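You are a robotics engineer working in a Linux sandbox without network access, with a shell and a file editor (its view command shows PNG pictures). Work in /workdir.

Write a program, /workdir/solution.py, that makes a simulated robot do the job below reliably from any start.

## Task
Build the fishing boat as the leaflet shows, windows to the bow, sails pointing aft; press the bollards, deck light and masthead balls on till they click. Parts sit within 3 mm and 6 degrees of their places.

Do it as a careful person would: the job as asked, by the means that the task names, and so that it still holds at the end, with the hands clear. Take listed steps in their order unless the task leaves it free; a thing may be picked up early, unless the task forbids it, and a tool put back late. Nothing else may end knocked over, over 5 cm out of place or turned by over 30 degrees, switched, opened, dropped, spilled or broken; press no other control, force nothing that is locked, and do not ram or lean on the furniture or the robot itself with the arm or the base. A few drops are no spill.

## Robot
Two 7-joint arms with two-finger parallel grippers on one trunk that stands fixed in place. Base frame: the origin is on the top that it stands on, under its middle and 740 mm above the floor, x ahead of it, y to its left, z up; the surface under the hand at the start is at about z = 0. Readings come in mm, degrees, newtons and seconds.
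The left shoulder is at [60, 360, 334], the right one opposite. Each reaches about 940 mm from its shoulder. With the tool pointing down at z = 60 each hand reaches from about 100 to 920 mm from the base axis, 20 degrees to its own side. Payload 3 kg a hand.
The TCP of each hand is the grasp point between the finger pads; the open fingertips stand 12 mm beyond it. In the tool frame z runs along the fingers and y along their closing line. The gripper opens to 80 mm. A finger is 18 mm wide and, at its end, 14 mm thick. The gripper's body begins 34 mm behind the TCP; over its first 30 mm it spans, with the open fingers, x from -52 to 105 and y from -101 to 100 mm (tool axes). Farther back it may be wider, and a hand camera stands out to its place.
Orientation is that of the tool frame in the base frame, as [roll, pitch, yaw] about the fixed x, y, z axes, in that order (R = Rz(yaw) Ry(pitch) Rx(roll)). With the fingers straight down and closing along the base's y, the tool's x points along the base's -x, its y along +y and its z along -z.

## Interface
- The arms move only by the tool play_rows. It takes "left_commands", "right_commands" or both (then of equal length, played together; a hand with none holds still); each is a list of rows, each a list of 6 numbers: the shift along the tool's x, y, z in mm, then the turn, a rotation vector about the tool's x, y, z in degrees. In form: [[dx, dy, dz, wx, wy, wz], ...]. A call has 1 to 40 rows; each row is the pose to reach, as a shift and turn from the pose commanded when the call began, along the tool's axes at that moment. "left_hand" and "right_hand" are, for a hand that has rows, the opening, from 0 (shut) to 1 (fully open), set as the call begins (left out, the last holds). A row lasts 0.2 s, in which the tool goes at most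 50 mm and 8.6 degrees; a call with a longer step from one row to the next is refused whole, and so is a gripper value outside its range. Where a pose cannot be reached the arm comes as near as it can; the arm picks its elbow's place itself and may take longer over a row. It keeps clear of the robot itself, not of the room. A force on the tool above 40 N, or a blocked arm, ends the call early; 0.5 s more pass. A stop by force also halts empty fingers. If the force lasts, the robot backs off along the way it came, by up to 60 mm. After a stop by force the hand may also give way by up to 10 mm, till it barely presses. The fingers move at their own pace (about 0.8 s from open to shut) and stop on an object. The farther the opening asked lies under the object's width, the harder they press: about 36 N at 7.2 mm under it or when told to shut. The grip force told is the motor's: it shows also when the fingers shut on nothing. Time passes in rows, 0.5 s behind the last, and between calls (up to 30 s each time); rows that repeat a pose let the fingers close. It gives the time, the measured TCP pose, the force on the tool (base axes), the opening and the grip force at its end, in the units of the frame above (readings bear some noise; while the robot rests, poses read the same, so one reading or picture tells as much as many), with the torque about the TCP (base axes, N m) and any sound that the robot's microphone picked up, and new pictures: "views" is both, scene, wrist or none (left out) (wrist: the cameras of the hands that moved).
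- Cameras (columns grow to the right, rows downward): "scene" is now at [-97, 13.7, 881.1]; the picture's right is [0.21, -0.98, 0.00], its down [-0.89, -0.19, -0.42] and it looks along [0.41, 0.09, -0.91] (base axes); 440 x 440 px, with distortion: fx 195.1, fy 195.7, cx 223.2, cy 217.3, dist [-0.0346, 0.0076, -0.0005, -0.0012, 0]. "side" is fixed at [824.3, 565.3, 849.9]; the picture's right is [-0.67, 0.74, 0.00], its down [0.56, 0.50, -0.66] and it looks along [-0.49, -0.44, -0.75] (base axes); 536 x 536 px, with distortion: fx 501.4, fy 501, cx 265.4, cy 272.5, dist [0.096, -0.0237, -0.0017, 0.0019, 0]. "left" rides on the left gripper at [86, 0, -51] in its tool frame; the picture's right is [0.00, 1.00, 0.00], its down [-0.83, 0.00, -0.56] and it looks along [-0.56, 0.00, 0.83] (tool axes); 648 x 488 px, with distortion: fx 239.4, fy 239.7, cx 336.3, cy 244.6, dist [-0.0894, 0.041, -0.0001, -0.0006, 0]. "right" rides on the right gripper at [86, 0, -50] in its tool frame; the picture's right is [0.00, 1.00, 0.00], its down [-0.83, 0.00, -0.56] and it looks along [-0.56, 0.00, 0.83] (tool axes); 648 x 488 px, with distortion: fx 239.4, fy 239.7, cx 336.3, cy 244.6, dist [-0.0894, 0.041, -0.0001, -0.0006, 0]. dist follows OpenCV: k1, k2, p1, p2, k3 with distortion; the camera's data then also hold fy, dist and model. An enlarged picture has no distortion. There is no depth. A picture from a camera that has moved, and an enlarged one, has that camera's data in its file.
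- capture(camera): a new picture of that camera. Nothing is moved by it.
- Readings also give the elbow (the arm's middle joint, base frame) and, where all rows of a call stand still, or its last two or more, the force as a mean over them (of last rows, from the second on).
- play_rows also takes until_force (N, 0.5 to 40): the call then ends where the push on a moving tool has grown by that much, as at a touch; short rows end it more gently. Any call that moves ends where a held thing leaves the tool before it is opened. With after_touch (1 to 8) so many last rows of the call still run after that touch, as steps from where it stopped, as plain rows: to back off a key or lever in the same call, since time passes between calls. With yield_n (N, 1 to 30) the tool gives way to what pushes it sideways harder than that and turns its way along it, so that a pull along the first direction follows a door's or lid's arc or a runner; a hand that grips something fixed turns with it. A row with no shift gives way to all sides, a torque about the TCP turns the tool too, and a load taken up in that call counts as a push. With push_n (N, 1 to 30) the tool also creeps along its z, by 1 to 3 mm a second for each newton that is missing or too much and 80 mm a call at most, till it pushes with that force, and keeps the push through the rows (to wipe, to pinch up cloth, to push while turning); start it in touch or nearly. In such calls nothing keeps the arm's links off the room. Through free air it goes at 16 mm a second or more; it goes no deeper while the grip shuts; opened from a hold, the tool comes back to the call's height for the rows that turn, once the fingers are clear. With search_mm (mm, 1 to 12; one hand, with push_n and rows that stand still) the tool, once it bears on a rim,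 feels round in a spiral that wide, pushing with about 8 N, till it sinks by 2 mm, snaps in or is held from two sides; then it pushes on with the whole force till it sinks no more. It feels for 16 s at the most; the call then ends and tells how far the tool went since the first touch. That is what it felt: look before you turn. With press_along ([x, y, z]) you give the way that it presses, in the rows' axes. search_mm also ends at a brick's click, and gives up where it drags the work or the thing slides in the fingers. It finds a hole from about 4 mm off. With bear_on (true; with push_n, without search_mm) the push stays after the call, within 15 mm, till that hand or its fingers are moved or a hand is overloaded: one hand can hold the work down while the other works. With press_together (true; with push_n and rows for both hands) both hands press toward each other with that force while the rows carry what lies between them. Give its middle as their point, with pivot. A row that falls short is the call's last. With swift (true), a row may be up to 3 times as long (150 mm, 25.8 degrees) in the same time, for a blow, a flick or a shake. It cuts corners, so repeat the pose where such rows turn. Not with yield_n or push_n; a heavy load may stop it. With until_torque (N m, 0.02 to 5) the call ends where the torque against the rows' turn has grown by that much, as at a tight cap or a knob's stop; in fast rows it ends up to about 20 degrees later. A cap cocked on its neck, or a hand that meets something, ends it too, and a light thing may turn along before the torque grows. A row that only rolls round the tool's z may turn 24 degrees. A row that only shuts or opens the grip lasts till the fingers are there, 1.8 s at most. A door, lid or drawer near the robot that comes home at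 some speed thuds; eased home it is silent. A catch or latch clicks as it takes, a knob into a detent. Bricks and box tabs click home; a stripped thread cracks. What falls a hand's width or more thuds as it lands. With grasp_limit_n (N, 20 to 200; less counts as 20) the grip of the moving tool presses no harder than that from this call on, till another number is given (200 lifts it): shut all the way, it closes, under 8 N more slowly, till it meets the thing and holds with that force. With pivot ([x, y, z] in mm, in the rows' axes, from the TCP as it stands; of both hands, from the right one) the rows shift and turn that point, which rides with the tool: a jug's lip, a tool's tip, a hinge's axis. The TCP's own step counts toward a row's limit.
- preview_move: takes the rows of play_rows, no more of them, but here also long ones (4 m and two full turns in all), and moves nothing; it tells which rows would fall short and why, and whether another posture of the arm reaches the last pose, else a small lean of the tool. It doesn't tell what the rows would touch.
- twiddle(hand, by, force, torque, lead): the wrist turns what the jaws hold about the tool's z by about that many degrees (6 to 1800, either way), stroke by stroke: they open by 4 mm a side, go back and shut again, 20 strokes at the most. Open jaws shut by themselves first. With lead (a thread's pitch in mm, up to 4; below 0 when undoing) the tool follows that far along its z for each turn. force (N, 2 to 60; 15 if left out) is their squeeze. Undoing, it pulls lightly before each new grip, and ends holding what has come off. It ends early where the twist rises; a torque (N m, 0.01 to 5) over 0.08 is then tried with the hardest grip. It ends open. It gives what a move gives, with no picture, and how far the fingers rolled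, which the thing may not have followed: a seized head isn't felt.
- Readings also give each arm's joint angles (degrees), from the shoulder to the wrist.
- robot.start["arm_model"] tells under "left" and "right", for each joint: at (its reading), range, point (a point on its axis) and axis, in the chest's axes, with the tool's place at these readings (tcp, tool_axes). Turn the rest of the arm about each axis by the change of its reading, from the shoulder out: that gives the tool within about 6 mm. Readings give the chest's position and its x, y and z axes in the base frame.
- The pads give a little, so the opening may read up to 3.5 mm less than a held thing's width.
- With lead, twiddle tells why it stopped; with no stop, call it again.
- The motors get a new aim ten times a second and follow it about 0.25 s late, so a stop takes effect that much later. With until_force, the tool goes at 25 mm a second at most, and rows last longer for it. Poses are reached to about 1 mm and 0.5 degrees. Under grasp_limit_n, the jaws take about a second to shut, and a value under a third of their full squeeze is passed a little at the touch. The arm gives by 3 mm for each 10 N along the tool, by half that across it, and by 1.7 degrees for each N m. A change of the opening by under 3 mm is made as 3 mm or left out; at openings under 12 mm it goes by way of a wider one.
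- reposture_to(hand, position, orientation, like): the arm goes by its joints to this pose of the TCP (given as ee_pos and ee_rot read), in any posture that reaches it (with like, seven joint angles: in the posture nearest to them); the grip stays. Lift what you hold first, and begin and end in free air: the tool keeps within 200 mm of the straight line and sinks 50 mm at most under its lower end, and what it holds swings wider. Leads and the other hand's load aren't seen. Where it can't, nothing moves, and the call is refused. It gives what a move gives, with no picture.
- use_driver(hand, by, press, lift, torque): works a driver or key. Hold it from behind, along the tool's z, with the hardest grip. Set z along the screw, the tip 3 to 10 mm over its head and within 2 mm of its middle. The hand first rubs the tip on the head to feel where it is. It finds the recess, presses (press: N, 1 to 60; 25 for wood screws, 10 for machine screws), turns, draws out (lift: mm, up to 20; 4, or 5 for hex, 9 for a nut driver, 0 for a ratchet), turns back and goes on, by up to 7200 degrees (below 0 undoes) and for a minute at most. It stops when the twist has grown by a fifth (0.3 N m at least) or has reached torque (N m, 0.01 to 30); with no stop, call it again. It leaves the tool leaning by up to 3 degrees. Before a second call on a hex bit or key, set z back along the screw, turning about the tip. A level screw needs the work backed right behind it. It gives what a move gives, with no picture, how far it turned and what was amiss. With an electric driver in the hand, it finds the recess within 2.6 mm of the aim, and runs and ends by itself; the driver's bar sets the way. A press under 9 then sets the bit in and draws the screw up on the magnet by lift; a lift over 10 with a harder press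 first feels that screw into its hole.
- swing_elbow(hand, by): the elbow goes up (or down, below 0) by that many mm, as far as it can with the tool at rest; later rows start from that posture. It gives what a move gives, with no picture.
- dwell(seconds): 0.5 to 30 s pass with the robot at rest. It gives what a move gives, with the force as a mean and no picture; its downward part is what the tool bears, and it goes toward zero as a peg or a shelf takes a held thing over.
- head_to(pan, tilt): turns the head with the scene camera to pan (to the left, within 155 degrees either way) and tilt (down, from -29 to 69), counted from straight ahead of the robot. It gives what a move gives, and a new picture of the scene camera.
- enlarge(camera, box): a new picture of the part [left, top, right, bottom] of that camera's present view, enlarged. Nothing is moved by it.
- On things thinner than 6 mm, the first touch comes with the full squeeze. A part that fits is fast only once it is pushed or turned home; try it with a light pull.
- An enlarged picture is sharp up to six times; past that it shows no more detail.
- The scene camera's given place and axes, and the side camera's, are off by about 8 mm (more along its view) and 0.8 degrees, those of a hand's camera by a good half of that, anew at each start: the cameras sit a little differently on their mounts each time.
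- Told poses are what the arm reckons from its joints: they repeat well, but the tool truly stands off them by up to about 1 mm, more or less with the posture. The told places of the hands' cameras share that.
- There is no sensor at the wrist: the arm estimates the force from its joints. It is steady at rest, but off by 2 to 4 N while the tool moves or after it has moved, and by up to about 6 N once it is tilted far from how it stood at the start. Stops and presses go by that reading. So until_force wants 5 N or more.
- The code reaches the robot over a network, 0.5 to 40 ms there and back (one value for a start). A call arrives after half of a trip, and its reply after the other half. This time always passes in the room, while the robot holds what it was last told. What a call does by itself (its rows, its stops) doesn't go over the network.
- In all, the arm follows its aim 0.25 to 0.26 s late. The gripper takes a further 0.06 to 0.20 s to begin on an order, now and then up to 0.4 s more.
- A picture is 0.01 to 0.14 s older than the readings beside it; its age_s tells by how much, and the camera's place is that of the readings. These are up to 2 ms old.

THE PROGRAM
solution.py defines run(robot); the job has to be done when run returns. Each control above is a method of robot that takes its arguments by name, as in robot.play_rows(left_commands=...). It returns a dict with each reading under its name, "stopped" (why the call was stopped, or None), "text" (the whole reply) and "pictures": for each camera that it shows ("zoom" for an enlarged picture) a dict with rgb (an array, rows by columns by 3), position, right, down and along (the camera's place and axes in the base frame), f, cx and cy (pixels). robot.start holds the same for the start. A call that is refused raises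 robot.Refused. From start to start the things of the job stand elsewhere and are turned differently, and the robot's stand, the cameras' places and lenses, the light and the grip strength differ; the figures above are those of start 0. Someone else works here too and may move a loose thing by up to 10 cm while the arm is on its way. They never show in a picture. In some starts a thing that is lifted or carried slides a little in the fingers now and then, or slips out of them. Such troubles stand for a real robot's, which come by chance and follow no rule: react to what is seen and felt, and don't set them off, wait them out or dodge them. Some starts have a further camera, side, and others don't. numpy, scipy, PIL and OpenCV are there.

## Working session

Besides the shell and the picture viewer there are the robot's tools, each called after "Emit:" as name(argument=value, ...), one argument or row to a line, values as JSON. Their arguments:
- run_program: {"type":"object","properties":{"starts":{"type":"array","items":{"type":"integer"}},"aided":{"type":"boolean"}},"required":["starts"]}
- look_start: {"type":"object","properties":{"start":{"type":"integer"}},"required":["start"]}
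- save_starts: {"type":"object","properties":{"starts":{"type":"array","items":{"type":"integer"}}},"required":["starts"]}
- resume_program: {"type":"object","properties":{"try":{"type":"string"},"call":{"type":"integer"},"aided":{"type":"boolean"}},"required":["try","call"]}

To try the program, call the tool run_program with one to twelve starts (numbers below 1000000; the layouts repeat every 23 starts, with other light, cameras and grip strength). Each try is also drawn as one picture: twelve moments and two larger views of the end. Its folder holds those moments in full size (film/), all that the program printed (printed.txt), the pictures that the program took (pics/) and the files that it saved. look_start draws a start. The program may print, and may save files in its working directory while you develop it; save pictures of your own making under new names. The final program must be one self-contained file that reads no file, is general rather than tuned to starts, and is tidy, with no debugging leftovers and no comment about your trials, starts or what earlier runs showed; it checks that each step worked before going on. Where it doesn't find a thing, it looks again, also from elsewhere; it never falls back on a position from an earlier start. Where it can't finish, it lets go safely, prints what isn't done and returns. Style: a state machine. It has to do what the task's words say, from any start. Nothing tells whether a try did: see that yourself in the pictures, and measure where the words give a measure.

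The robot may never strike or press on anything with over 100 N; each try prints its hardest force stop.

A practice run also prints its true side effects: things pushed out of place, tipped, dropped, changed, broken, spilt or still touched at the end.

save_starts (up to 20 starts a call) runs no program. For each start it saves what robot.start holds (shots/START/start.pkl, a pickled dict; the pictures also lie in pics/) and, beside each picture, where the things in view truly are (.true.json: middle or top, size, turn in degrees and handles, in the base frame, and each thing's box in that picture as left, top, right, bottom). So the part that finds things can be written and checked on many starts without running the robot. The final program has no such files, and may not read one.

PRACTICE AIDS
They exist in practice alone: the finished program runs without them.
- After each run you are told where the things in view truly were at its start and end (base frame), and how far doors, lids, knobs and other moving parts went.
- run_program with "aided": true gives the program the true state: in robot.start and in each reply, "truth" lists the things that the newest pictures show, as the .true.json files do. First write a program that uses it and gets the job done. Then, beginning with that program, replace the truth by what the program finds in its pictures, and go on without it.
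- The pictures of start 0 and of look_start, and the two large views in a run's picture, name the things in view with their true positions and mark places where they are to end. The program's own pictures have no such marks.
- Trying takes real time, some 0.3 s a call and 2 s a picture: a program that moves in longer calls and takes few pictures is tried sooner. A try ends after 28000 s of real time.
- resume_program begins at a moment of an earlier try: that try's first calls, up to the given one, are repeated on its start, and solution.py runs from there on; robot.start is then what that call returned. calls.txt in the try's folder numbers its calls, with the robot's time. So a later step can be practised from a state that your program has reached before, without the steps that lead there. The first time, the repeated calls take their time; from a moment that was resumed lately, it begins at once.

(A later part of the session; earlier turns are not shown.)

```bash
cd /workdir && sed -n 1,330p src/i_scout.py
```

```text
# ---------------------------------------------------------------- finding things

ON_TABLE = (3, 3, 0, 0, 0, 4)       # how freely a fit may move a thing that rests on the table
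SPOT_HEIGHT = 12.0                  # how high over its floor the middle of an unknown part is taken to be
RAKE = 1.4                          # about how many degrees a mast leans aft under its sail


@dataclass
class Sighting:
    """A pose found in a picture, with how well the colours (cover) and the edges (share) agree."""

    kind: Kind
    pose: np.ndarray
    cover: float
    share: float

    @property
    def score(self):
        return self.cover + self.share

    @property
    def credible(self):
        return self.cover > 0.4 and self.share > 0.3 and self.score > 0.95


def settle(view, kind, matches, tries=3):
    """Fits the edges for the best few colour matches that differ in their turn; the best Sighting."""
    sightings, taken = [], []
    for cover, pose in matches:
        if cover < max(0.25, matches[0][0] - 0.2) or len(taken) == tries:
            break
        if all(np.linalg.norm(spin_of(inverse(other) @ pose)) > 25 for other in taken):
            taken.append(pose)
            upright_round = not kind.period and lean_of(pose) % 180 < 1
            spread = np.multiply(ON_TABLE, [1, 1, 1, 1, 1, not upright_round])
            pose, share = refine([view], kind.shape, pose, spread, about=kind.shape.middle)
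            sightings.append(Sighting(kind, pose, cover, share))
    return max(sightings, key=lambda sighting: sighting.score, default=Sighting(kind, matches[0][1], 0.0, 0.0))


def ringed(view, sighting):
    """How much of what the picture shows close round a sighting is bare table."""
    shape, middle = sighting.kind.shape, carry(sighting.pose, sighting.kind.shape.middle)
    rim = view.ground(view.project(carry(sighting.pose, shape.corners)), middle[2]) - middle
    ways = circle(1, 0, count=48)
    ring = middle + ways * ((rim @ ways.T).max(0)[:, None] + 3)
    ring = ring[view.shows(ring, view.screens, 3)]
    return (view.sample(view.mask("table"), ring).sum() + 1) / (len(ring) + 2)


def coverage(views, kind, pose):
    """How much of what the pictures would show of a part in that pose has its colours."""
    points, coloured = carry(pose, kind.shape.surface(2.5)), []
    for view in views:
        coloured += list(view.sample(view.mask(*kind.colours), points[view.shows(points, view.screens, 0.5)]))
    return sum(coloured) / (len(coloured) + 5)


def facing(views, kind, pose):
    """Above 0 where the pictures show a part's tokens as in that pose, below 0 where they show it end for end."""
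    vote, ways = 0.0, ((pose, 1), (kind.flipped(pose), -1))
    for view, (middle, normal), (placed, way) in itertools.product(views, kind.tokens, ways):
        points = carry(placed, middle + np.cross(normal, grid(*[(-2, 2)] * 3)))
        frontal = max(unit(view.eye - points[0]) @ placed[:3, :3] @ normal - 0.15, 0)
        walled = view.sample(view.mask(kind.colours[0]), points)
        vote += way * frontal * np.mean(view.shows(points, view.screens, 1) * (1 - 2 * walled))
    return vote


def faced(views, part, pose):
    """The pose, turned end for end if the part's tokens say so; in doubt, the way that it was known to stand."""
    if not part.kind.tokens:
        return pose
    normal = part.kind.tokens[0][1]
    known = 0 if part.pose is None else 0.1 * (pose[:3, :3] @ normal) @ (part.pose[:3, :3] @ normal)
    return part.kind.flipped(pose) if facing(views, part.kind, pose) + known < 0 else pose


def examine(view, kind, point, reach, rests, floor=0.0):
    """The best Sighting of a part that lies on that floor in one of the rests, its middle seen about at the point."""
    best, pixel = None, view.project(point)
    for rest, period in rests:
        at = [*view.ground(pixel, floor + carry(rest, kind.shape.middle)[2])[:2], floor]
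        poses = [frame(at, yaw) @ rest for yaw in np.arange(0, period or 1, 6 if kind.shape.radius < 55 else 3)]
        sighting = settle(view, kind, sweep(view, kind.shape, kind.colours, poses, reach), 4)
        if best is None or sighting.score > best.score + 0.12:
            best = sighting
        if best.score > 1.7:
            break
    return best


class Scout:
    """Keeps the world up to date from the cameras' pictures."""

    def __init__(self, robot, world):
        self.robot, self.world = robot, world
        self.axes = np.arange(-100.0, 900, 10), np.arange(-850.0, 850, 10)
        self.cells = grid(*self.axes, [0.0])
        self.seen = np.zeros(len(self.cells), bool)     # cells of the table that a camera has had in free view
        self.bare = np.zeros(len(self.cells), bool)     # those that showed the table's own colour
        self.searched = np.zeros(len(self.cells), bool)     # those that a hand's camera has seen from near by
        self.strangers = []                             # spots that were looked at closely and are no part
        self.tumbled = set()                            # the kinds of parts that may lie any way up
        self.lost = set()                               # the steps whose parts have gone missing
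        self.head_correction = np.eye(4)

    def balanced(self, view, green=TABLE_GREEN):
        """Balances a wide picture by the table in it."""
        some = self.cells[::7][self.world.on_table(self.cells[::7], 80)]
        some = some[view.shows(some, self.world.screens(), 10)]
        return view.balance(np.median(view.sample(view.rgb, some), 0) if len(some) > 25 else green)

    def head_view(self, picture):
        view = View(picture, self.head_correction)
        view.robot = [self.world.beads(arm) for arm in self.world.arms]
        return self.balanced(view)

    def head_zoom(self):
        """The table as the head sees it, enlarged."""
        whole = View(self.robot.start["pictures"]["scene"])
        (near, right), (far, left) = self.world.table
        pixels = whole.project(grid([near + 100, far], [right - 40, left + 40], [0.0]))
        size = whole.size * min(1, np.max(np.ptp(pixels, axis=0) / whole.size))
        corner = np.clip((pixels.min(0) + pixels.max(0) - size) / 2, 0, whole.size - size)
        box = np.r_[corner, corner + size].round().astype(int).tolist()
        return self.head_view(self.robot.enlarge(camera="scene", box=box)["pictures"]["zoom"])

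    def measure_table(self, view, reach):
        """Moves the table's far, left and right edges to where its colour ends, if that shows in the picture."""
        table, screens = self.world.table, self.world.screens()
        for corner, axis in ((1, 0), (1, 1), (0, 1)):
            across = table[corner, axis] + (2 * corner - 1) * span(reach, 2)
            along = np.arange(table[0, 1 - axis] + 100, table[1, 1 - axis] - 30, 15)
            points = grid(along, across, [0.0])[:, [1 - axis, axis, 2]].reshape(len(along), -1, 3)
            green = view.sample(view.mask("table"), points) & view.frames(points, 3)
            green = ndimage.binary_opening(green, np.ones((1, 10)))
            last = len(across) - 1 - green[:, ::-1].argmax(1)
            lines = np.flatnonzero(last < len(across) - 5)
            lines = lines[view.shows(points[lines, last[lines] + 4], screens, 6)]
            ends = across[last[lines]]
            alike = np.abs(ends[:, None] - ends) < 7
            if len(ends) and alike.sum(1).max() >= 7:
                table[corner, axis] = np.median(ends[alike[alike.sum(1).argmax()]])

    def find_furniture(self, view):
        """Finds the hull, the leaflet and the rack anywhere on the table; tells whether all three were there."""
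        world = self.world
        middle = np.r_[world.table.mean(0), 0]
        for thing, yaws in ((world.hull, span(177, 6)), (world.leaflet, span(40, 4)), (world.rack, span(177, 6))):
            known = [other for other in (world.hull, world.leaflet) if other.pose is not None and other is not thing]
            view.screens = [(other.shape, other.pose) for other in known]
            at, allowed = middle, None if thing is world.leaflet else world.on_table
            for reach in (500, 40):
                poses = [frame(at, yaw) for yaw in yaws]
                matches = sweep(view, thing.shape, thing.kind.colours, poses, reach, allowed)
                at = matches[0][1][:3, 3]
            cover, pose = matches[0]
            pose = search(view, thing.shape, [pose @ frame(yaw=yaw) for yaw in span(5, 1)],
                          grid(span(16, 2), span(16, 2), [0.0]))
            sighting = settle(view, thing.kind, [(cover, pose), *matches])
            if not sighting.credible:
                return False
            thing.put(sighting.pose)
        world.rack.put(max((world.rack.pose @ frame(yaw=yaw) for yaw in (0, 180)), key=self.rack_likeness(view)))
        return True

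    def rack_likeness(self, view):
        """A measure of how well the rack, with what it holds, agrees with the picture in a given pose."""
        riders = self.world.riders(self.world.rack)

        def likeness(pose):
            on_rack = [np.eye(4), *(rider.local for rider in riders[1:])]
            return fit([(view, rider.shape) for rider in riders],
                       lambda x: [inverse(view.pose) @ pose @ nudge(x) @ local for local in on_rack],
                       (3, 3, 1e-3, 1e-3, 1e-3, 2), (3, 2))[1]

        return likeness

    def realign(self, view, hull):
        """Takes the hull's pose as a hand's camera has measured it, and corrects the head's findings by that."""
        error = (hull[:3, 3] - self.world.hull.pose[:3, 3]) * [1, 1, 0]
        view.pose = shifted(view.pose, error)
        self.head_correction = inverse(view.told) @ view.pose
        self.world.hull.put(hull)
        self.world.table += error[:2]
        for thing in (self.world.rack, self.world.leaflet):
            thing.put(shifted(thing.pose, error))

    def track(self, view, thing):
        """Measures one of the large things anew. None: too little of it is in view; else whether it was there."""
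        view.screens = self.world.screens([thing])
        points = carry(thing.pose, Sight(view, thing.shape, inverse(view.pose) @ thing.pose).points)
        if len(points) < 100 or np.linalg.eigvalsh(np.cov(points[:, :2].T))[0] < 18 ** 2:
            return None
        before = refine([view], thing.shape, thing.pose, np.zeros(6), (2,))[1]
        pose = search(view, thing.shape, [thing.pose @ frame(yaw=yaw) for yaw in span(2, 1)],
                      grid(span(14, 2), span(14, 2), [0.0]))
        pose, share = refine([view], thing.shape, pose, ON_TABLE, (4, 3, 2))
        evidence = share * len(points)
        seen = view.project(carry(pose @ inverse(thing.pose), points)) - view.project(points)
        moved = share > max(0.45, before + 0.1) and (before < 0.4 or np.abs(seen).max(1).mean() > 2.5)
        if moved and (evidence > 0.8 * thing.evidence or (share > 0.65 and evidence > 250)):
            thing.put(pose)
            thing.evidence = evidence
        thing.evidence = max(thing.evidence, before * len(points))
        return max(share, before) > 0.3

    def note_bare(self, view):
        """Notes which cells the picture shows bare; returns those that it shows from well above."""
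        rays = self.cells - view.eye
        shown = np.flatnonzero(np.linalg.norm(rays[:, :2], axis=1) < -1.2 * rays[:, 2])
        shown = shown[view.shows(self.cells[shown], self.world.screens(self.world.clutter), 6)]
        self.seen[shown] = True
        self.bare[shown] |= view.sample(view.mask("table"), self.cells[shown])
        return shown

    def next_target(self, hints):
        """The point of the table that is most worth a look, or None once all of it has been searched.

        hints: (point, how far round it a missing part may well be).
        """
        world = self.world
        left = np.flatnonzero(~self.searched & world.on_table(self.cells, 20) & (self.cells[:, 0] > 0))
        laden = [*world.riders(world.hull), *world.riders(world.rack)] if self.missing() else []
        left = left[~screened(4000 * UP, self.cells[left], world.screens(laden), 8)]
        if not len(left):
            return None
        worth = np.zeros(len(self.cells))
        for point, reach in hints:
            worth[left] += reach ** -2 / (1 + (np.linalg.norm(self.cells[left] - point * [1, 1, 0], axis=1) / reach) ** 4)
        worth *= np.where(self.bare, 1, 5)
        worth = ndimage.gaussian_filter(worth.reshape(len(self.axes[0]), -1), 7).ravel()
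        target = self.cells[left[worth[left].argmax()]]
        self.searched |= np.linalg.norm(self.cells - target, axis=1) < 45
        return target

    def start_over(self):
        """Forgets where it has looked."""
        self.searched[:] = False
        self.strangers = []

    def map_clutter(self):
        """Takes what covers the table and is nothing known for an obstacle, and trusts the rest to be free."""
        world = self.world
        covered = np.flatnonzero(self.seen & ~self.bare & world.on_table(self.cells, 15))
        covered = covered[~screened(4000 * UP, self.cells[covered], world.screens(world.clutter), 22)]
        image = np.isin(np.arange(len(self.cells)), covered).reshape(len(self.axes[0]), -1)
        labels, count = ndimage.label(ndimage.binary_opening(image, np.ones((3, 3))))
        world.clutter = []
        for label in range(1, count + 1):
            points = (self.cells[labels.ravel() == label, None, :2] + grid([-8, 8], [-8, 8])).reshape(-1, 2)
            outline = cv2.convexHull(points.astype(np.float32))[:, 0]
            world.clutter.append(fixture([prism(outline, 0, min(110.0, 1.5 * np.ptp(points, axis=0).max()))]))
        world.unknown = 0.0

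    def loose(self, hand=None):
        """The parts that are not on the rack, on the boat or in that hand."""
        return [part for part in self.world.parts.values()
                if part.parent is None and (hand is None or part is not hand.load)]

    def missing(self):
        """The steps whose parts have been lost and not found again."""
        return [step for step in STEPS if step in self.lost and self.world.parts[step].pose is None]

    def forget_moved(self, view, hand):
        """Forgets the place of a loose part where the picture shows the bare table instead."""
        for part in self.loose(hand):
            if part.pose is not None and np.linalg.norm(part.pose[:3, 3] - view.eye) < 450:
                points = carry(part.pose, (part.shape.corners + part.shape.middle) / 2)
                shown = view.shows(points, self.world.screens([part]), 3)
                if shown.mean() > 0.7 and view.sample(view.mask("table"), points[shown]).mean() > 0.8:
                    part.local = None

    def patches(self, view, foreign, floor, counts):
        """A halved picture's patches of a part's size, of the floor's points that count: (point, radius)."""
        where = np.argwhere(foreign)
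        points = view.ground(2.0 * where[:, ::-1], floor + SPOT_HEIGHT * bool(floor))
        rays = points - view.eye
        asked = np.linalg.norm(rays[:, :2], axis=1) < -1.6 * rays[:, 2]
        asked[asked] = counts(points[asked])
        asked[asked] = view.shows(points[asked], self.world.screens(), 3.5)
        foreign[tuple(where.T)] = asked
        labels, count = ndimage.label(ndimage.binary_dilation(foreign))
        found = []
        for label in range(1, count + 1):
            pixels = 2.0 * np.argwhere(foreign & (labels == label))[:, ::-1]
            points = view.ground(pixels, floor + SPOT_HEIGHT)
            point = (points.min(0) + points.max(0)) / 2
            pixel = 2 * (point - view.eye) @ view.pose[:3, 2] / view.focal[0]
            breadth = pixel + 4 * np.sqrt(abs(np.linalg.eigvalsh(np.cov(points[:, :2].T, bias=True))[0]))
            radius = np.linalg.norm(points - point, axis=1).max()
            if len(points) * pixel ** 2 > 45 and breadth > 7 and radius < 95 and view.within(pixels, 6).all():
                found.append((point, radius))
        return sorted(found, key=lambda spot: -spot[1])

    def spots(self, view):
        """What may be a part: on the table, anything unknown; on the boat and the rack, a lost part's colour."""
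        world = self.world
        found = self.patches(view, ~view.mask("table")[::2, ::2], 0.0, lambda points: world.on_table(points, 8))
        for step, (thing, floor) in itertools.product(self.missing(), ((world.hull, DECK), (world.rack, RACK_TOP))):
            coloured = ndimage.binary_opening(view.mask(step.kind.colours[0]), np.ones((4, 4)))[::2, ::2]
            found += self.patches(view, coloured, floor, lambda points, under=thing: screened(
                4000 * UP, points - (SPOT_HEIGHT + 4) * UP, [(under.shape, under.pose)], -2))
        return found

    def rests(self, kind):
        """The ways in which a loose part of that kind may lie."""
        return kind.rests[:1 + kind.ways.index(STANDS)] if STANDS in kind.ways and kind not in self.tumbled else kind.rests

    def identify(self, hand, point, radius):
        """Looks closely at a spot, and notes the part that lies there; tells whether there was one."""
        view, floor = hand.look(point, 1.1 * radius + 12), round(point[2] - SPOT_HEIGHT)
        view.screens = self.world.screens([*self.loose(hand), *self.world.clutter])
        around = point + grid(span(radius + 2, 1), span(radius + 2, 1), [0.0])
        around = around[view.shows(around, self.world.screens(self.world.clutter))]
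        kinds = [step.kind for step in self.missing()] if floor else [part.kind for part in self.loose(hand)]
        sightings = [examine(view, kind, point, 6 + max(0.4 * kind.shape.radius, radius - 0.7 * kind.shape.radius),
                             self.rests(kind), floor)
                     for kind in dict.fromkeys(kinds) if view.sample(view.mask(kind.colours[0]), around).sum() > 25]
        best = max(sightings, key=lambda sighting: sighting.score, default=None)
        if best is None or not best.credible or (best.share < 0.45 if floor else ringed(view, best) < 0.6):
            return False

        def doubt(part):
            """It is the part known to lie there, else a missing one, else the nearest, which has been moved."""
            return 12 if part.pose is None else gap(part.pose, best.pose)

        part = min((part for part in self.loose(hand) if part.kind is best.kind), key=doubt)
```

```bash
cd /workdir && sed -n 330,545p src/i_scout.py
```

```text
        part = min((part for part in self.loose(hand) if part.kind is best.kind), key=doubt)
        if doubt(part) < 140:
            part.put(faced([view], part, best.pose))
        return doubt(part) < 140

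    def look_at_pegs(self, hand, wide):
        """Looks whether a lost part has dropped on to its peg on the rack or on the boat."""
        world = self.world
        for step in self.missing():
            part, homes = world.parts[step], [(world.hull.pose @ frame(step.seat), world.hull)]
            for home, parent in homes + ([(world.rack.pose @ frame(step.racked), world.rack)] if step.racked else []):
                top = carry(home, [part.shape.high * UP])
                if part.pose is None and np.linalg.norm(top - wide.eye) < 450 and wide.shows(top, margin=15)[0]:
                    part.put(home, parent)
                    sighting = self.measure_fitted([self.close_view(hand, part, 30)], step, home)
                    if not sighting.credible or sighting.share < 0.45:
                        part.local = part.parent = None

    def wide(self, hand):
        view = self.balanced(hand.look(), hand.green)
        hand.green = view.green
        return view

    def scan(self, hand, view=None):
        """Takes in what a hand's camera shows; tells whether the hull and the rack still stand where they stood."""
        world = self.world
        view = view or self.wide(hand)
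        steady = [self.track(view, thing) for thing in (world.hull, world.rack, world.leaflet)]
        if False in steady[:2]:
            return False
        self.measure_table(view, 40)
        self.forget_moved(view, hand)
        self.look_at_pegs(hand, view)
        tried = list(self.strangers)
        spots = self.spots(view)
        while spots:
            point, radius = spots.pop(0)
            if all(np.linalg.norm(point - other) + abs(radius - size) > 8 + size / 4 for other, size in tried):
                tried.append((point, radius))
                if not self.identify(hand, point, radius):
                    self.strangers.append((point, radius))
                elif radius > 20:
                    spots = self.spots(view)
        shown = self.note_bare(view)
        self.searched[shown] |= self.bare[shown]
        return True

    def close_view(self, hand, part, margin=8.0):
        """An enlarged picture of a part, with everything else as screens."""
        view = hand.look(carry(part.pose, part.shape.corners), margin)
        view.screens = self.world.screens([part, *self.world.clutter])
        return view

    def find_again(self, hand, part):
        """Measures a part from close by; returns the view, or None, forgetting its place, if it isn't there."""
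        view = self.close_view(hand, part, 16)
        if part.parent is None:
            lowest = carry(part.pose, part.shape.corners)[:, 2].min()
            rests = sorted(self.rests(part.kind), key=lambda rest: rest[0][2, :3] @ part.pose[2, :3] < 0.7)
            sighting = examine(view, part.kind, carry(part.pose, part.shape.middle), 12, rests,
                               min((0.0, RACK_TOP, DECK), key=lambda floor: abs(floor - lowest)))
            pose, found = faced([view], part, sighting.pose), sighting.credible
        else:
            yaws = span(24 if part.kind.period else 0, 3)
            pose = search(view, part.shape, [part.pose @ frame(yaw=yaw) for yaw in yaws],
                          grid(span(4, 0.5), span(4, 0.5), [0.0]), 1 / (1 + 0.01 * np.sqrt(np.abs(yaws))[:, None]))
            pose, share = refine([view], part.shape, pose, (1, 1, 0.3, 1, 1, 3 if part.kind.period else 0))
            found = share > 0.35
        if not found:
            part.local = part.parent = None
            return None
        part.put(pose, part.parent)
        return view

    @staticmethod
    def triangulate(views, part, pose):
        """A part's pose, height included, from views at several distances; None if the last shows it gone."""
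        turn = 3 if part.kind.period or lean_of(pose) > 45 else 0
        lean = 0.05 if part.parent is None else 1.0
        pose, _ = refine(views, part.shape, pose, (1.5, 1.5, 1, lean, lean, turn), (8, 5, 3, 2, 2), part.shape.middle)
        hidden = len(Sight(views[-1], part.shape, inverse(views[-1].pose) @ pose).points) < 30
        share = refine(views[-1:], part.shape, pose, (0.7, 0.7, 0.7, 0, 0, 0), (8, 4, 2))[1]
        return pose if hidden or share > 0.25 else None

    def measure_grip(self, hand, pressed=False):
        """Looks at the held part, since it may have sagged or swung between the pads, or been pressed up.

        A small part that has slid towards the camera looks much as if it had sagged, which is far likelier.
        """
        view, part = self.close_view(hand, hand.load), hand.load
        shape, before = part.shape, part.pose
        pads = view.tool @ PAD_MIDDLE
        level = unit(np.cross(pads[:3, 1], UP))
        pads[:3, :3] = np.c_[level, pads[:3, 1], np.cross(level, pads[:3, 1])]
        size, lever = min(shape.radius / 40, 1) ** 2, max(0.4, shape.radius / 45)
        swings, slides = span(20 * size, 1 / lever), grid(span(8 * size, 0.5), [0], span(5, 0.5) + (4.5 if pressed else -3))
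        twists = span(15 * part.kind.swivels, 1.5)
        turns = np.r_[lever * swings / size, 0.3 * twists]
        odds = 1 / (1 + 0.04 * np.hypot(np.hypot(slides[:, 0] / size, 0.5 * slides[:, 2]), turns[:, None]))
        poses = [*(pads @ frame(rotation=spin([0, swing, 0])) @ inverse(pads) @ before for swing in swings),
                 *(before @ frame(yaw=twist) for twist in twists)]
        spread = (0.4 * size, 0.5, 0.4, 0.5 * size, size, 2 if part.kind.swivels else 0.5 if part.kind.period else 0.01)
        fits = []
        for pose, widths in (before, (4, 3, 2)), (search(view, shape, poses, slides @ pads[:3, :3].T, odds), (6, 4, 3, 2)):
            x, share = fit([(view, shape)], lambda y: [inverse(view.pose) @ pads @ nudge(y) @ inverse(pads) @ pose],
                           spread, widths)
            fits.append((pads @ nudge(x) @ inverse(pads) @ pose, share))
        pose, share = fits[1] if fits[1][1] > max(fits[0][1] + 0.08, 0.4) else fits[0]
        hand.grip = inverse(pose) @ view.tool
        hand.stand(view.tool)
        return fits

    def measure_seat(self, hand, step, wide):
        """The pose in which the held part will sit, from the hull or from the part that is to carry it."""
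        world = self.world
        view = hand.look(carry(world.hull.pose, np.add(step.seat, step.slide * UP)), 0.6 * step.kind.shape.radius + 20)
        wide.screens = view.screens = world.screens([world.hull])
        hull, _ = refine([wide], HULL.shape, world.hull.pose, (2, 2, 1, 0.1, 0.1, 1), (3, 2, 2), step.seat)
        shifts = grid(span(5, 0.5), span(5, 0.5), [0.0])
        hull = search(view, HULL.shape, [hull], shifts, 1 / (1 + 0.05 * np.linalg.norm(shifts, axis=1)))
        world.hull.put(refine([view], HULL.shape, hull, (0.3, 0.3, 0, 0, 0, 0), (4, 3, 2))[0])
        if step.on:
            carrier = world.parts[step.on]
            carrier.local = frame(step.on.seat, yaw_of(carrier.local))
            if step.kind is BALL:
                self.measure_lean(view, step.on)
            wide.screens = view.screens = world.screens([carrier])
            spread = (0.5, 0.5, 0.3, 0.1, 0.1, 2) if carrier.kind.period else (0.2, 0.2, 0.1, 0.7, 0.7, 0)
            carrier.put(refine([wide, view], carrier.shape, carrier.pose, spread, (10, 7, 5, 3, 2, 2))[0], world.hull)
        return world.seat(step)

    def measure_lean(self, view, mast):
        """Finds how far its sail's weight has pulled a mast aft, in the play of the socket."""
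        world, sail = self.world, next(step for step in STEPS if step.on is mast and step.racked)
        bottom = sail.seat[2] - mast.seat[2]
        shape = rigged_mast_shape(bottom, bottom + sail.kind.shape.high[2])
        view.screens = world.screens([world.parts[mast], world.parts[sail]])
        leans = grid(span(2.25, 0.75), span(2.25, 0.75), [0.0])
        poses = [world.hull.pose @ frame(mast.seat, rotation=spin(lean - [0, RAKE, 0])) for lean in leans]
        pose = search(view, shape, poses, grid(span(0.8, 0.4), span(0.8, 0.4), [0.0]),
                      1 / (1 + 0.04 * np.linalg.norm(leans, axis=1, keepdims=True)))
        pose, _ = refine([view], shape, pose, (0.3, 0.3, 0.1, 0.5, 0.5, 0), (5, 3, 2))
        world.parts[mast].put(pose, world.hull)
        world.parts[sail].put(pose @ frame(bottom * UP, yaw_of(world.parts[sail].local)), world.hull)

    def measure_fitted(self, views, step, seat):
        """Fits a part to the pictures: in that seat, unless it clearly stands proud, turned or tipped."""
        part, kind, shape = self.world.parts[step], step.kind, step.kind.shape
        seat = aligned(kind, seat, part.pose)
        yaws, heights = span(180 if kind.period == 360 else 0, 3), np.arange(0, min(step.slide, 25) + 2, 0.5)
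        odds = 1 / (1 + np.hypot(0.01 * heights, np.minimum(0.004 * np.abs(yaws), 0.05)[:, None]))
        likely = [seat, part.pose][:len(views)]
        poses = [search(views[-1], shape, [seat @ frame(yaw=yaw) for yaw in yaws], np.outer(heights, UP), odds)]
        for axis in () if kind.pegged else circle(1, 0, count=4):
            tipped = [frame(rotation=spin(axis * lean)) for lean in range(7, 21, 2)]
            tipped = [seat @ shifted(pose, -carry(pose, shape.corners)[:, 2].min() * UP) for pose in tipped]
            poses.append(search(views[-1], shape, tipped, np.outer(span(4, 0.5), seat[:3, :3] @ np.cross(axis, UP))))
        sightings = []
        for pose in likely + poses:
            pose, _ = refine(views, shape, pose, (0.4, 0.4, 0.5, 0.4, 0.4, 2 if kind.period else 0))
            shares = [refine([view], shape, pose, (0.4, 0.4, 0.2, 0, 0, 0), (4, 2))[1] for view in views]
            shown = [len(Sight(view, shape, inverse(view.pose) @ pose).points) + 1e-3 for view in views]
            sightings.append(Sighting(kind, pose, coverage(views, kind, pose), np.average(shares, weights=shown)))
        best = sightings[np.argmax([sighting.score + 0.15 * (k < len(likely)) for k, sighting in enumerate(sightings)])]
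        part.put(faced(views, part, best.pose), part.parent)
        return best


def calibrate(hand, hull, hull_views, finger_views):
    """Finds how the hand's camera truly sits, from pictures of the hull and of the open fingers.

    Returns the hull's pose, or None if the pictures don't agree.
    """
    seen = []
    for view in hull_views:
        matches = sweep(view, HULL.shape, HULL.colours, [hull @ frame(yaw=yaw) for yaw in span(6, 2)], 40)
        pose = search(view, HULL.shape, [matches[0][1] @ frame(yaw=yaw) for yaw in span(2, 1)],
                      grid(span(10, 2), span(10, 2), span(8, 4)))
        seen.append(inverse(view.pose) @ refine([view], HULL.shape, pose, (5, 5, 5, 1, 1, 2))[0])
    start = hull_views[0].pose @ seen[0]
    start = frame(start[:3, 3] * [1, 1, 0], yaw_of(start))
    hull_pairs = [(view, HULL.shape) for view in hull_views]
    finger_pairs = [(view, FINGER) for view in finger_views for _ in range(2)]

    def hulls(x):
        return [inverse(view.told @ nudge(x)) @ start @ nudge(x[6:]) for view in hull_views]

    def fingers(x):
        return [inverse(hand.mount @ nudge(x)) @ frame(x[12:15]) @ pose
                for pose in finger_poses(80 + x[15])] * len(finger_views)

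    def misses(x, tips=()):
        corners = HULL.shape.corners[::25]
        return np.concatenate([x / spread,
                               *((carry(a, corners) - carry(b, corners)).ravel() for a, b in zip(hulls(x), seen)),
                               *(300 * (unit(finger[:3, 3]) - unit(tip)) for finger, tip in zip(fingers(x), tips))])

    spread = np.array([6, 6, 6, 1, 1, 1, 10, 10, 0.7, 0.1, 0.1, 3, 0.35, 0.35, 0.35, 0.4])
    x = least_squares(misses, np.zeros(len(spread)), loss="soft_l1").x
    tips = []
    for (view, _), finger in zip(finger_pairs, fingers(x)):
        view.robot = []
        shifts = grid(span(5, 0.4), span(5, 0.4), [0.0]) @ view.pose[:3, :3].T
        tips.append(carry(inverse(view.pose), search(view, FINGER, [view.pose @ finger], shifts)[:3, 3]))
    x = least_squares(misses, x, loss="soft_l1", args=(tips,)).x
    x, _ = fit(hull_pairs + finger_pairs, lambda y: hulls(y) + fingers(y), spread, (6, 5, 4, 3, 2, 2), x)
    checks = [*zip(hull_pairs, hulls(x)), *zip(finger_pairs, fingers(x))]
    shares = [fit([pair], lambda _, pose=pose: [pose], [1.0], (2,))[1] for pair, pose in checks]
    if min(min(shares[:len(hull_pairs)]), np.median(shares[len(hull_pairs):])) < 0.4:
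        return None
    hand.correction, hand.mount = nudge(x), frame(-x[12:15]) @ hand.mount
    pose = start @ nudge(x[6:])
    return frame(pose[:3, 3] * [1, 1, 0], yaw_of(pose))
```

```bash
cd /workdir && sed -n '/^STEPS/,/^)/p;/^STEPS/,/^]/p' src/d_kit.py | head -40; grep -n "Step(" src/d_kit.py | head -30
```

```text
STEPS = [
STEPS = [
    Step("winch drum", WINCH, (WINCH_PEG, 0, DECK), 18),
    Step("winch drum", WINCH, (WINCH_PEG, 0, DECK), 18),
    Step("port bollard", BOLLARD, (STERN_PEGS, 26, DECK), 9),
    Step("port bollard", BOLLARD, (STERN_PEGS, 26, DECK), 9),
    Step("starboard bollard", BOLLARD, (STERN_PEGS, -26, DECK), 9),
    Step("starboard bollard", BOLLARD, (STERN_PEGS, -26, DECK), 9),
    Step("orange fish load", fish_load("orange"), (HOLD + 19, 0, DECK), 7.5),
    Step("orange fish load", fish_load("orange"), (HOLD + 19, 0, DECK), 7.5),
    Step("teal fish load", fish_load("teal"), (HOLD - 19, 0, DECK), 7.5),
    Step("teal fish load", fish_load("teal"), (HOLD - 19, 0, DECK), 7.5),
    Step("deckhouse", DECKHOUSE, ((SQUARE_POST + ROUND_POST) / 2, 0, DECK), 74),
    Step("deckhouse", DECKHOUSE, ((SQUARE_POST + ROUND_POST) / 2, 0, DECK), 74),
    Step("smokestack", SMOKESTACK, (ROUND_POST, 0, 88), 32),
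    Step("smokestack", SMOKESTACK, (ROUND_POST, 0, 88), 32),
    Step("wheelhouse", WHEELHOUSE, (SQUARE_POST, 0, 88), 48),
    Step("wheelhouse", WHEELHOUSE, (SQUARE_POST, 0, 88), 48),
    CABIN_ROOF,
    CABIN_ROOF,
    Step("deck light", DECK_LIGHT, (SQUARE_POST, 0, 128), 8),
    Step("deck light", DECK_LIGHT, (SQUARE_POST, 0, 128), 8),
    Step("red side lamp", lamp("red"), (SQUARE_POST, 20.5, 128), 7, on=CABIN_ROOF),
    Step("red side lamp", lamp("red"), (SQUARE_POST, 20.5, 128), 7, on=CABIN_ROOF),
    Step("green side lamp", lamp("green"), (SQUARE_POST, -20.5, 128), 7, on=CABIN_ROOF),
    Step("green side lamp", lamp("green"), (SQUARE_POST, -20.5, 128), 7, on=CABIN_ROOF),
    FORE_MAST,
    FORE_MAST,
    AFT_MAST,
    AFT_MAST,
    Step("mast collar", COLLAR, (FORE_SOCKET, 0, 85), 117, on=FORE_MAST, early=(0, 15, 30, 45, 60, 75)),
    Step("mast collar", COLLAR, (FORE_SOCKET, 0, 85), 117, on=FORE_MAST, early=(0, 15, 30, 45, 60, 75)),
    Step("orange sail", ORANGE_SAIL, (FORE_SOCKET, 0, 101), 101, (75, -35, RACK_TOP), FORE_MAST),
    Step("orange sail", ORANGE_SAIL, (FORE_SOCKET, 0, 101), 101, (75, -35, RACK_TOP), FORE_MAST),
    Step("white sail", WHITE_SAIL, (AFT_SOCKET, 0, 97), 105, (-40, -35, RACK_TOP), AFT_MAST, (0, 3, 6, 10)),
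    Step("white sail", WHITE_SAIL, (AFT_SOCKET, 0, 97), 105, (-40, -35, RACK_TOP), AFT_MAST, (0, 3, 6, 10)),
    Step("fore masthead ball", BALL, (FORE_SOCKET, 0, 192), 10, on=FORE_MAST),
    Step("fore masthead ball", BALL, (FORE_SOCKET, 0, 192), 10, on=FORE_MAST),
    Step("aft masthead ball", BALL, (AFT_SOCKET, 0, 192), 10, on=AFT_MAST),
    Step("aft masthead ball", BALL, (AFT_SOCKET, 0, 192), 10, on=AFT_MAST),
165:CABIN_ROOF = Step("cabin roof", ROOF, (SQUARE_POST, 0, 120), 16)
166:FORE_MAST = Step("fore mast", MAST, (FORE_SOCKET, 0, DECK), 23, (75, 35, RACK_TOP))
167:AFT_MAST = Step("aft mast", MAST, (AFT_SOCKET, 0, DECK), 35, (-75, 35, RACK_TOP))
169:    Step("winch drum", WINCH, (WINCH_PEG, 0, DECK), 18),
170:    Step("port bollard", BOLLARD, (STERN_PEGS, 26, DECK), 9),
171:    Step("starboard bollard", BOLLARD, (STERN_PEGS, -26, DECK), 9),
172:    Step("orange fish load", fish_load("orange"), (HOLD + 19, 0, DECK), 7.5),
173:    Step("teal fish load", fish_load("teal"), (HOLD - 19, 0, DECK), 7.5),
174:    Step("deckhouse", DECKHOUSE, ((SQUARE_POST + ROUND_POST) / 2, 0, DECK), 74),
175:    Step("smokestack", SMOKESTACK, (ROUND_POST, 0, 88), 32),
176:    Step("wheelhouse", WHEELHOUSE, (SQUARE_POST, 0, 88), 48),
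178:    Step("deck light", DECK_LIGHT, (SQUARE_POST, 0, 128), 8),
179:    Step("red side lamp", lamp("red"), (SQUARE_POST, 20.5, 128), 7, on=CABIN_ROOF),
180:    Step("green side lamp", lamp("green"), (SQUARE_POST, -20.5, 128), 7, on=CABIN_ROOF),
183:    Step("mast collar", COLLAR, (FORE_SOCKET, 0, 85), 117, on=FORE_MAST, early=(0, 15, 30, 45, 60, 75)),
184:    Step("orange sail", ORANGE_SAIL, (FORE_SOCKET, 0, 101), 101, (75, -35, RACK_TOP), FORE_MAST),
185:    Step("white sail", WHITE_SAIL, (AFT_SOCKET, 0, 97), 105, (-40, -35, RACK_TOP), AFT_MAST, (0, 3, 6, 10)),
186:    Step("fore masthead ball", BALL, (FORE_SOCKET, 0, 192), 10, on=FORE_MAST),
187:    Step("aft masthead ball", BALL, (AFT_SOCKET, 0, 192), 10, on=AFT_MAST),
```

```bash
cd /workdir && cat src/d_kit.py
```

```text
# ---------------------------------------------------------------- the kit, and the leaflet's steps
# A part's own axes: z up from its underside, x towards the bow once it is fitted.

DECK = 62.0
DECK_WIDTHS = [(-180.8, 41.2), (-160, 44.9), (-140, 48.05), (-120, 50.55), (-100, 52.65), (-80, 54.3), (-60, 55.4),
               (-40, 56.1), (-20, 56.45), (0, 56.5), (20, 56.2), (40, 55.2), (60, 53.35), (80, 50.3), (100, 45.5),
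               (120, 38.75), (140, 29.8), (160, 18.1), (170, 11.2), (182.6, 1.5)]
DECK_EDGE = np.array(DECK_WIDTHS + [(x, -y) for x, y in DECK_WIDTHS[::-1]])
RAIL_EDGE = DECK_EDGE * [1.009, 1.0] + np.sign(DECK_EDGE) * [0.0, 1.8]
WINCH_PEG, FORE_SOCKET, HOLD = 140.6, 102.6, 31.6                           # places along the hull
SQUARE_POST, ROUND_POST, AFT_SOCKET, STERN_PEGS = -43, -90, -135.6, -164.6
RACK_TOP = 12.0
# The turns in which a part can rest on a table.
STANDS, UPENDED, LIES, ON_STERN = (0, 0, 0), (180, 0, 0), (0, 90, 0), (0, -90, 0)
ON_PORT, ON_STARBOARD = (-90, 0, 0), (90, 0, 0)
BOX_WAYS = (STANDS, LIES, UPENDED, ON_PORT)


def peg(radius, bottom, top, x=0.0, y=0.0):
    return lathe([(radius, bottom), (radius, top - 0.9), (radius - 0.9, top)], x, y)


def hull_shape():
    solids = [lathe([(10.5, DECK), (10.5, 85)], FORE_SOCKET), lathe([(10.5, DECK), (10.5, 97)], AFT_SOCKET),
              peg(4, DECK, 80, WINCH_PEG), peg(4, DECK, 120, ROUND_POST), block(8, 8, DECK, 126, SQUARE_POST),
              peg(2.95, 126, 136, SQUARE_POST), peg(3, DECK, 71, STERN_PEGS, 26), peg(3, DECK, 71, STERN_PEGS, -26),
              block(79.6, 54, DECK, 69.5, HOLD)]
    marks = [circle(5.4, 85, FORE_SOCKET), circle(5.4, 97, AFT_SOCKET), prism(DECK_EDGE, 0, DECK)[1],
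             prism(RAIL_EDGE, 0, DECK)[1], *(rectangle(34.4, 46.5, 69.5, HOLD + x) for x in (19, -19))]
    return Shape(solids, marks, [prism(RAIL_EDGE, 0, DECK), block(230, 110, 0, 10)])


def rack_shape():
    sockets = [lathe([(11, RACK_TOP), (11, 37)], x, 35) for x in (75, -75)]
    pegs = [lathe([(4.5, RACK_TOP), (4.5, 62)], x, -35) for x in (75, -40)]
    return Shape([block(210, 119.4, 0, RACK_TOP - 0.6), *sockets], plain=pegs, step=2)


def wheelhouse_shape():
    sides = [rectangle(15.6, 13, y, 9, 20)[:, [0, 2, 1]] for y in (23, -23)]
    front = [rectangle(11.5, 13, 20, y, 20)[:, [2, 0, 1]] for y in (-13.6, 0, 13.6)]
    return Shape([block(40, 46, 0, 32)], [rectangle(8.9, 8.9, 32), *sides, *front])


def rigged_mast_shape(bottom, top):
    """A mast's head over the sleeve of a sail, which reaches from `bottom` to `top`."""
    return Shape([lathe([(8, bottom), (8, top)]), peg(5, top, 130), peg(2.9, 130, 139.6)], [circle(6.3, top)], step=0.5)


@dataclass(eq=False)
class Kind:
    """What parts of one make share."""

    shape: Shape
    colours: tuple = ()             # its main colour first
    period: float = 0.0             # a turn that leaves it looking the same; 0: it is round
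    widths: tuple = ()              # between the fingers along its y and its x; just one if they grip it by a round
    holds: tuple = ()               # heights at which to grip it, the best first
    grippable: tuple = (0, 0)       # the heights between which the pads find a hold
    skews: tuple = (0,)             # by how much the fingers may be turned round it
    clicks: bool = False
    pegged: bool = True             # a peg or socket keeps it upright on the boat
    ways: tuple = (STANDS, LIES, UPENDED)   # how it can rest on a table, the likeliest first
    corner: tuple = ()              # (x, z) of a corner by which it can be gripped against its round, edge to edge
    tokens: tuple = ()              # spots of another colour that tell its ends apart: (middle, outward normal)
    flip: tuple = (0, 0, 180)       # the turn about its middle that swaps those ends

    @property
    def swivels(self):
        """Whether it can turn on its peg and in the fingers, although it matters how it is turned."""
        return self.period > 0 and len(self.widths) == 1

    def flipped(self, pose):
        return pose @ frame(self.shape.middle, rotation=spin(self.flip)) @ frame(-self.shape.middle)

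    def sides(self):
        """Where the pads can bear: (axes with y across the part, width, length along x, range of heights)."""
        (width, length), height = (*self.widths, 0)[:2], self.shape.high[2]
        sides = [*((frame(yaw=skew), width, length, self.grippable) for skew in self.skews),
                 (frame(yaw=90), length, width, self.grippable),
                 (frame(height / 2 * UP, rotation=spin(ON_STARBOARD)), height, 0, (-2.5, 2.5))]
        if self.corner:
            x, z = self.corner
            sides.append((frame([(width / 2 + x) / 2, 0, 0], 90), width / 2 - x + 1, 0, (z - 3.5, z + 3.5)))
        return [side for side in sides if 0 < side[1] <= 72]

    def rests(self):
        """For each of its ways, once it has settled: (pose with its middle over the origin, period)."""
        rests = []
        for way in self.ways:
            poses = [frame(rotation=spin([0, slope, 0]) @ spin(way)) @ frame(-self.shape.middle)
                     for slope in span(20 * (way != STANDS), 0.5)]
            poses = [shifted(pose, -carry(pose, self.shape.corners)[:, 2].min() * UP) for pose in poses]
            rests.append((min(poses, key=lambda pose: carry(pose, self.shape.middle)[2]),
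                          self.period if way in (STANDS, UPENDED) else 360))
        return rests


def lamp(colour):
    return Kind(Shape([lathe([(6.5, 0), (6.5, 12.4), (3.8, 16.7)])], step=0.6), (colour,),
                widths=(13,), holds=(10.5,), grippable=(0, 12))


def sail(colour, height, foot, head, holds):
    web = plate([(-7, 6), (-foot, 7), head, (-7, height - 2)], -1.5, 1.5)
    return Kind(Shape([lathe([(8, 0), (8, height)]), web], [circle(6.3, height)]), (colour,), 360, (16,), holds,
                (0, height), (0, 22, -22), ways=(ON_PORT, ON_STARBOARD), corner=head)


def fish_load(colour):
    corner = circle(1.8, 0, count=12)[:4, :2] + [14.1, 20]
    outline = np.concatenate([corner, corner[::-1] * [-1, 1], -corner, corner[::-1] * [1, -1]])
    return Kind(Shape([prism(outline, 0, 24)], [rectangle(28.6, 40.3, 24)]), (colour, "white"), 180,
                (44, 32), (19, 22), (0, 24), pegged=False, ways=BOX_WAYS,
                tokens=[((x, 0, 20), UP) for x in (-9, 0, 9)], flip=UPENDED)


HULL = Kind(hull_shape(), ("wood", "white", "black"), 360)
RACK = Kind(rack_shape(), ("wood", "white"), 360)
LEAFLET = Kind(Shape([plate([(0, 0), (153, 262), (156, 260), (4, 0)], -213, 213)],
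                     plain=[plate([(4, 0), (156, 260), (200, 0)], -213, 213)], step=4, grain=6), ("white",), 360)
WINCH = Kind(Shape([lathe([(11, 0), (11, 3)]), lathe([(10.9, 3), (10.9, 19)]), lathe([(11, 19), (11, 22)])],
                   [circle(5.15, 22)]), ("moss", "wood", "black"),
             widths=(22,), holds=(13, 16), grippable=(0, 22), ways=(STANDS, LIES))
BOLLARD = Kind(Shape([lathe([(6.4, 0), (6.4, 8.3)]), lathe([(6.4, 8.3), (7.5, 15.4), (5.8, 17), (1.5, 18.2)])], step=0.6),
               ("black",), widths=(15,), holds=(11, 13), grippable=(0, 16), clicks=True)
DECKHOUSE = Kind(Shape([block(89.6, 53.6, 0, 26)], [rectangle(9, 9, 26, x) for x in (23.5, -23.5)]), ("white",),
                 180, (54, 90), (20, 25), (0, 26), ways=BOX_WAYS)
SMOKESTACK = Kind(Shape([lathe([(12.4, 0), (12.4, 46)]), lathe([(12.6, 27.4), (12.6, 37.6)])], [circle(4.8, 46)]),
                  ("black", "white"), widths=(25,), holds=(34, 40), grippable=(0, 46))
WHEELHOUSE = Kind(wheelhouse_shape(), ("gold", "black"), 360, (46, 40), (22, 28), (0, 32),
                  ways=(*BOX_WAYS, ON_STARBOARD, ON_STERN),
                  tokens=(*(((20, y, 20), (1, 0, 0)) for y in (-13.6, 0, 13.6)),
                          *(((9, 23 * side, 20), (0, side, 0)) for side in (1, -1))))
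ROOF = Kind(Shape([block(45.4, 57.4, 0, 7.8), *(peg(2.6, 7.8, 15, 0, y) for y in (20.5, -20.5))],
                  [rectangle(8.9, 8.9, 7.8)]), ("red",), 180, (58, 46), (9,), (0, 8), ways=(STANDS, UPENDED))
DECK_LIGHT = Kind(Shape([lathe([(8, 0), (8, 14.2), (6.7, 17), (5, 19), (1.5, 20)])], [circle(4, 0)], step=0.6),
                  ("gold",), widths=(16,), holds=(11, 13), grippable=(0, 15), clicks=True, ways=(LIES, STANDS))
MAST = Kind(Shape([peg(5, 18.2, 130), peg(2.9, 130, 139.6)], plain=[lathe([(5, 0), (5, 18.2)])]), ("wood",),
            widths=(10,), holds=(112, 122), grippable=(0, 130), ways=(LIES,))
COLLAR = Kind(Shape([peg(9.6, 0, 15.8)], [circle(6.3, 15.8)], step=0.6), ("gold", "black"),
              widths=(19,), holds=(10,), grippable=(0, 16), ways=(STANDS, LIES))
ORANGE_SAIL = sail("orange", 85, 78, (-43, 71), (76, 82))
WHITE_SAIL = sail("white", 72, 56, (-31, 59.5), (66, 72))
BALL = Kind(Shape([lathe([(7.4, 0), (7.4, 10.4), (5.7, 14.2), (2, 16.5)])], step=0.6), ("blue",),
            widths=(15,), holds=(10,), grippable=(0, 11), clicks=True)


@dataclass(eq=False)
class Step:
    """A part and its seat on the hull."""

    name: str
    kind: Kind
    seat: tuple                     # (x, y, z) of the part's underside, in the hull's axes
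    slide: float                    # how far above its seat it meets the peg or socket
    racked: tuple = None            # where on the rack it is kept, for those that are
    on: "Step" = None               # the part that it is set on, if that is not the hull
    early: tuple = (0,)             # how far above its seat it may be let go, to slide down by itself


CABIN_ROOF = Step("cabin roof", ROOF, (SQUARE_POST, 0, 120), 16)
FORE_MAST = Step("fore mast", MAST, (FORE_SOCKET, 0, DECK), 23, (75, 35, RACK_TOP))
AFT_MAST = Step("aft mast", MAST, (AFT_SOCKET, 0, DECK), 35, (-75, 35, RACK_TOP))
STEPS = [
    Step("winch drum", WINCH, (WINCH_PEG, 0, DECK), 18),
    Step("port bollard", BOLLARD, (STERN_PEGS, 26, DECK), 9),
    Step("starboard bollard", BOLLARD, (STERN_PEGS, -26, DECK), 9),
    Step("orange fish load", fish_load("orange"), (HOLD + 19, 0, DECK), 7.5),
    Step("teal fish load", fish_load("teal"), (HOLD - 19, 0, DECK), 7.5),
    Step("deckhouse", DECKHOUSE, ((SQUARE_POST + ROUND_POST) / 2, 0, DECK), 74),
    Step("smokestack", SMOKESTACK, (ROUND_POST, 0, 88), 32),
    Step("wheelhouse", WHEELHOUSE, (SQUARE_POST, 0, 88), 48),
    CABIN_ROOF,
    Step("deck light", DECK_LIGHT, (SQUARE_POST, 0, 128), 8),
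    Step("red side lamp", lamp("red"), (SQUARE_POST, 20.5, 128), 7, on=CABIN_ROOF),
    Step("green side lamp", lamp("green"), (SQUARE_POST, -20.5, 128), 7, on=CABIN_ROOF),
    FORE_MAST,
    AFT_MAST,
    Step("mast collar", COLLAR, (FORE_SOCKET, 0, 85), 117, on=FORE_MAST, early=(0, 15, 30, 45, 60, 75)),
    Step("orange sail", ORANGE_SAIL, (FORE_SOCKET, 0, 101), 101, (75, -35, RACK_TOP), FORE_MAST),
    Step("white sail", WHITE_SAIL, (AFT_SOCKET, 0, 97), 105, (-40, -35, RACK_TOP), AFT_MAST, (0, 3, 6, 10)),
    Step("fore masthead ball", BALL, (FORE_SOCKET, 0, 192), 10, on=FORE_MAST),
    Step("aft masthead ball", BALL, (AFT_SOCKET, 0, 192), 10, on=AFT_MAST),
]
```

```bash
cd /workdir && python3 - <<'E'
import sys; sys.path.insert(0,'dev')
from ed import *
sub('dev/tail.py','def run(robot):\n    global REC,LOG,EV','''DROPS={}
def load_name(h): return next((s.name for s,p in h.world.parts.items() if p is h.load),None)
def force_drop(h):
    DROPS.pop(load_name(h)); say('FORCED DROP',load_name(h),pp(h.load.pose))
    REC.play_rows(**{h.name+'_commands':STANDSTILL*3,h.name+'_hand':min(1,(h.opening+7)/80)})
    h.play(STANDSTILL,0)
_wd=Hand.withdraw
def wd(h,**o):
    d=DROPS.get(load_name(h))
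    if d and d[0]=='lift' and G.get('STATE')=='take':
        h.glide(raised(h.pose,min(d[1],h.way_out-h.pose[2,3]),h.lean),12,**o); force_drop(h)
    return _wd(h,**o)
Hand.withdraw=wd
_rp=Hand.reposture
def rp(h,q):
    r=_rp(h,q); d=DROPS.get(load_name(h))
    if r and d and d[0]=='carry' and G.get('STATE')=='carry':
        d[1]-=1
        if d[1]<=0: force_drop(h)
    return r
Hand.reposture=rp
def run(robot):
    global REC,LOG,EV''')
sub('dev/tail.py',"    b=G['B']=Builder(REC)\n","""    b=G['B']=Builder(REC)
    if OPT.get('drops'):
        rng=np.random.default_rng(int(abs(robot.start['pictures']['scene']['rgb'].sum()))%100000+OPT.get('seed',0))
        for group in OPT['drops']:
            DROPS[str(rng.choice(group))]=['lift',rng.uniform(35,75)] if rng.random()<OPT.get('lift',0.5) else ['carry',int(rng.integers(1,3))]
        say('DROPS',DROPS)
""")
E
cat > dev/opt.py <<'E'
OPT['stop']=None
OPT['drops']=[['fore mast','aft mast'],['orange sail','white sail']]
ATTEMPTS=24
E
cp -r src bak/src_12; python3 build.py dev/tail.py dev/opt.py && python3 -c "import solution"
```

```text
(no output)
```

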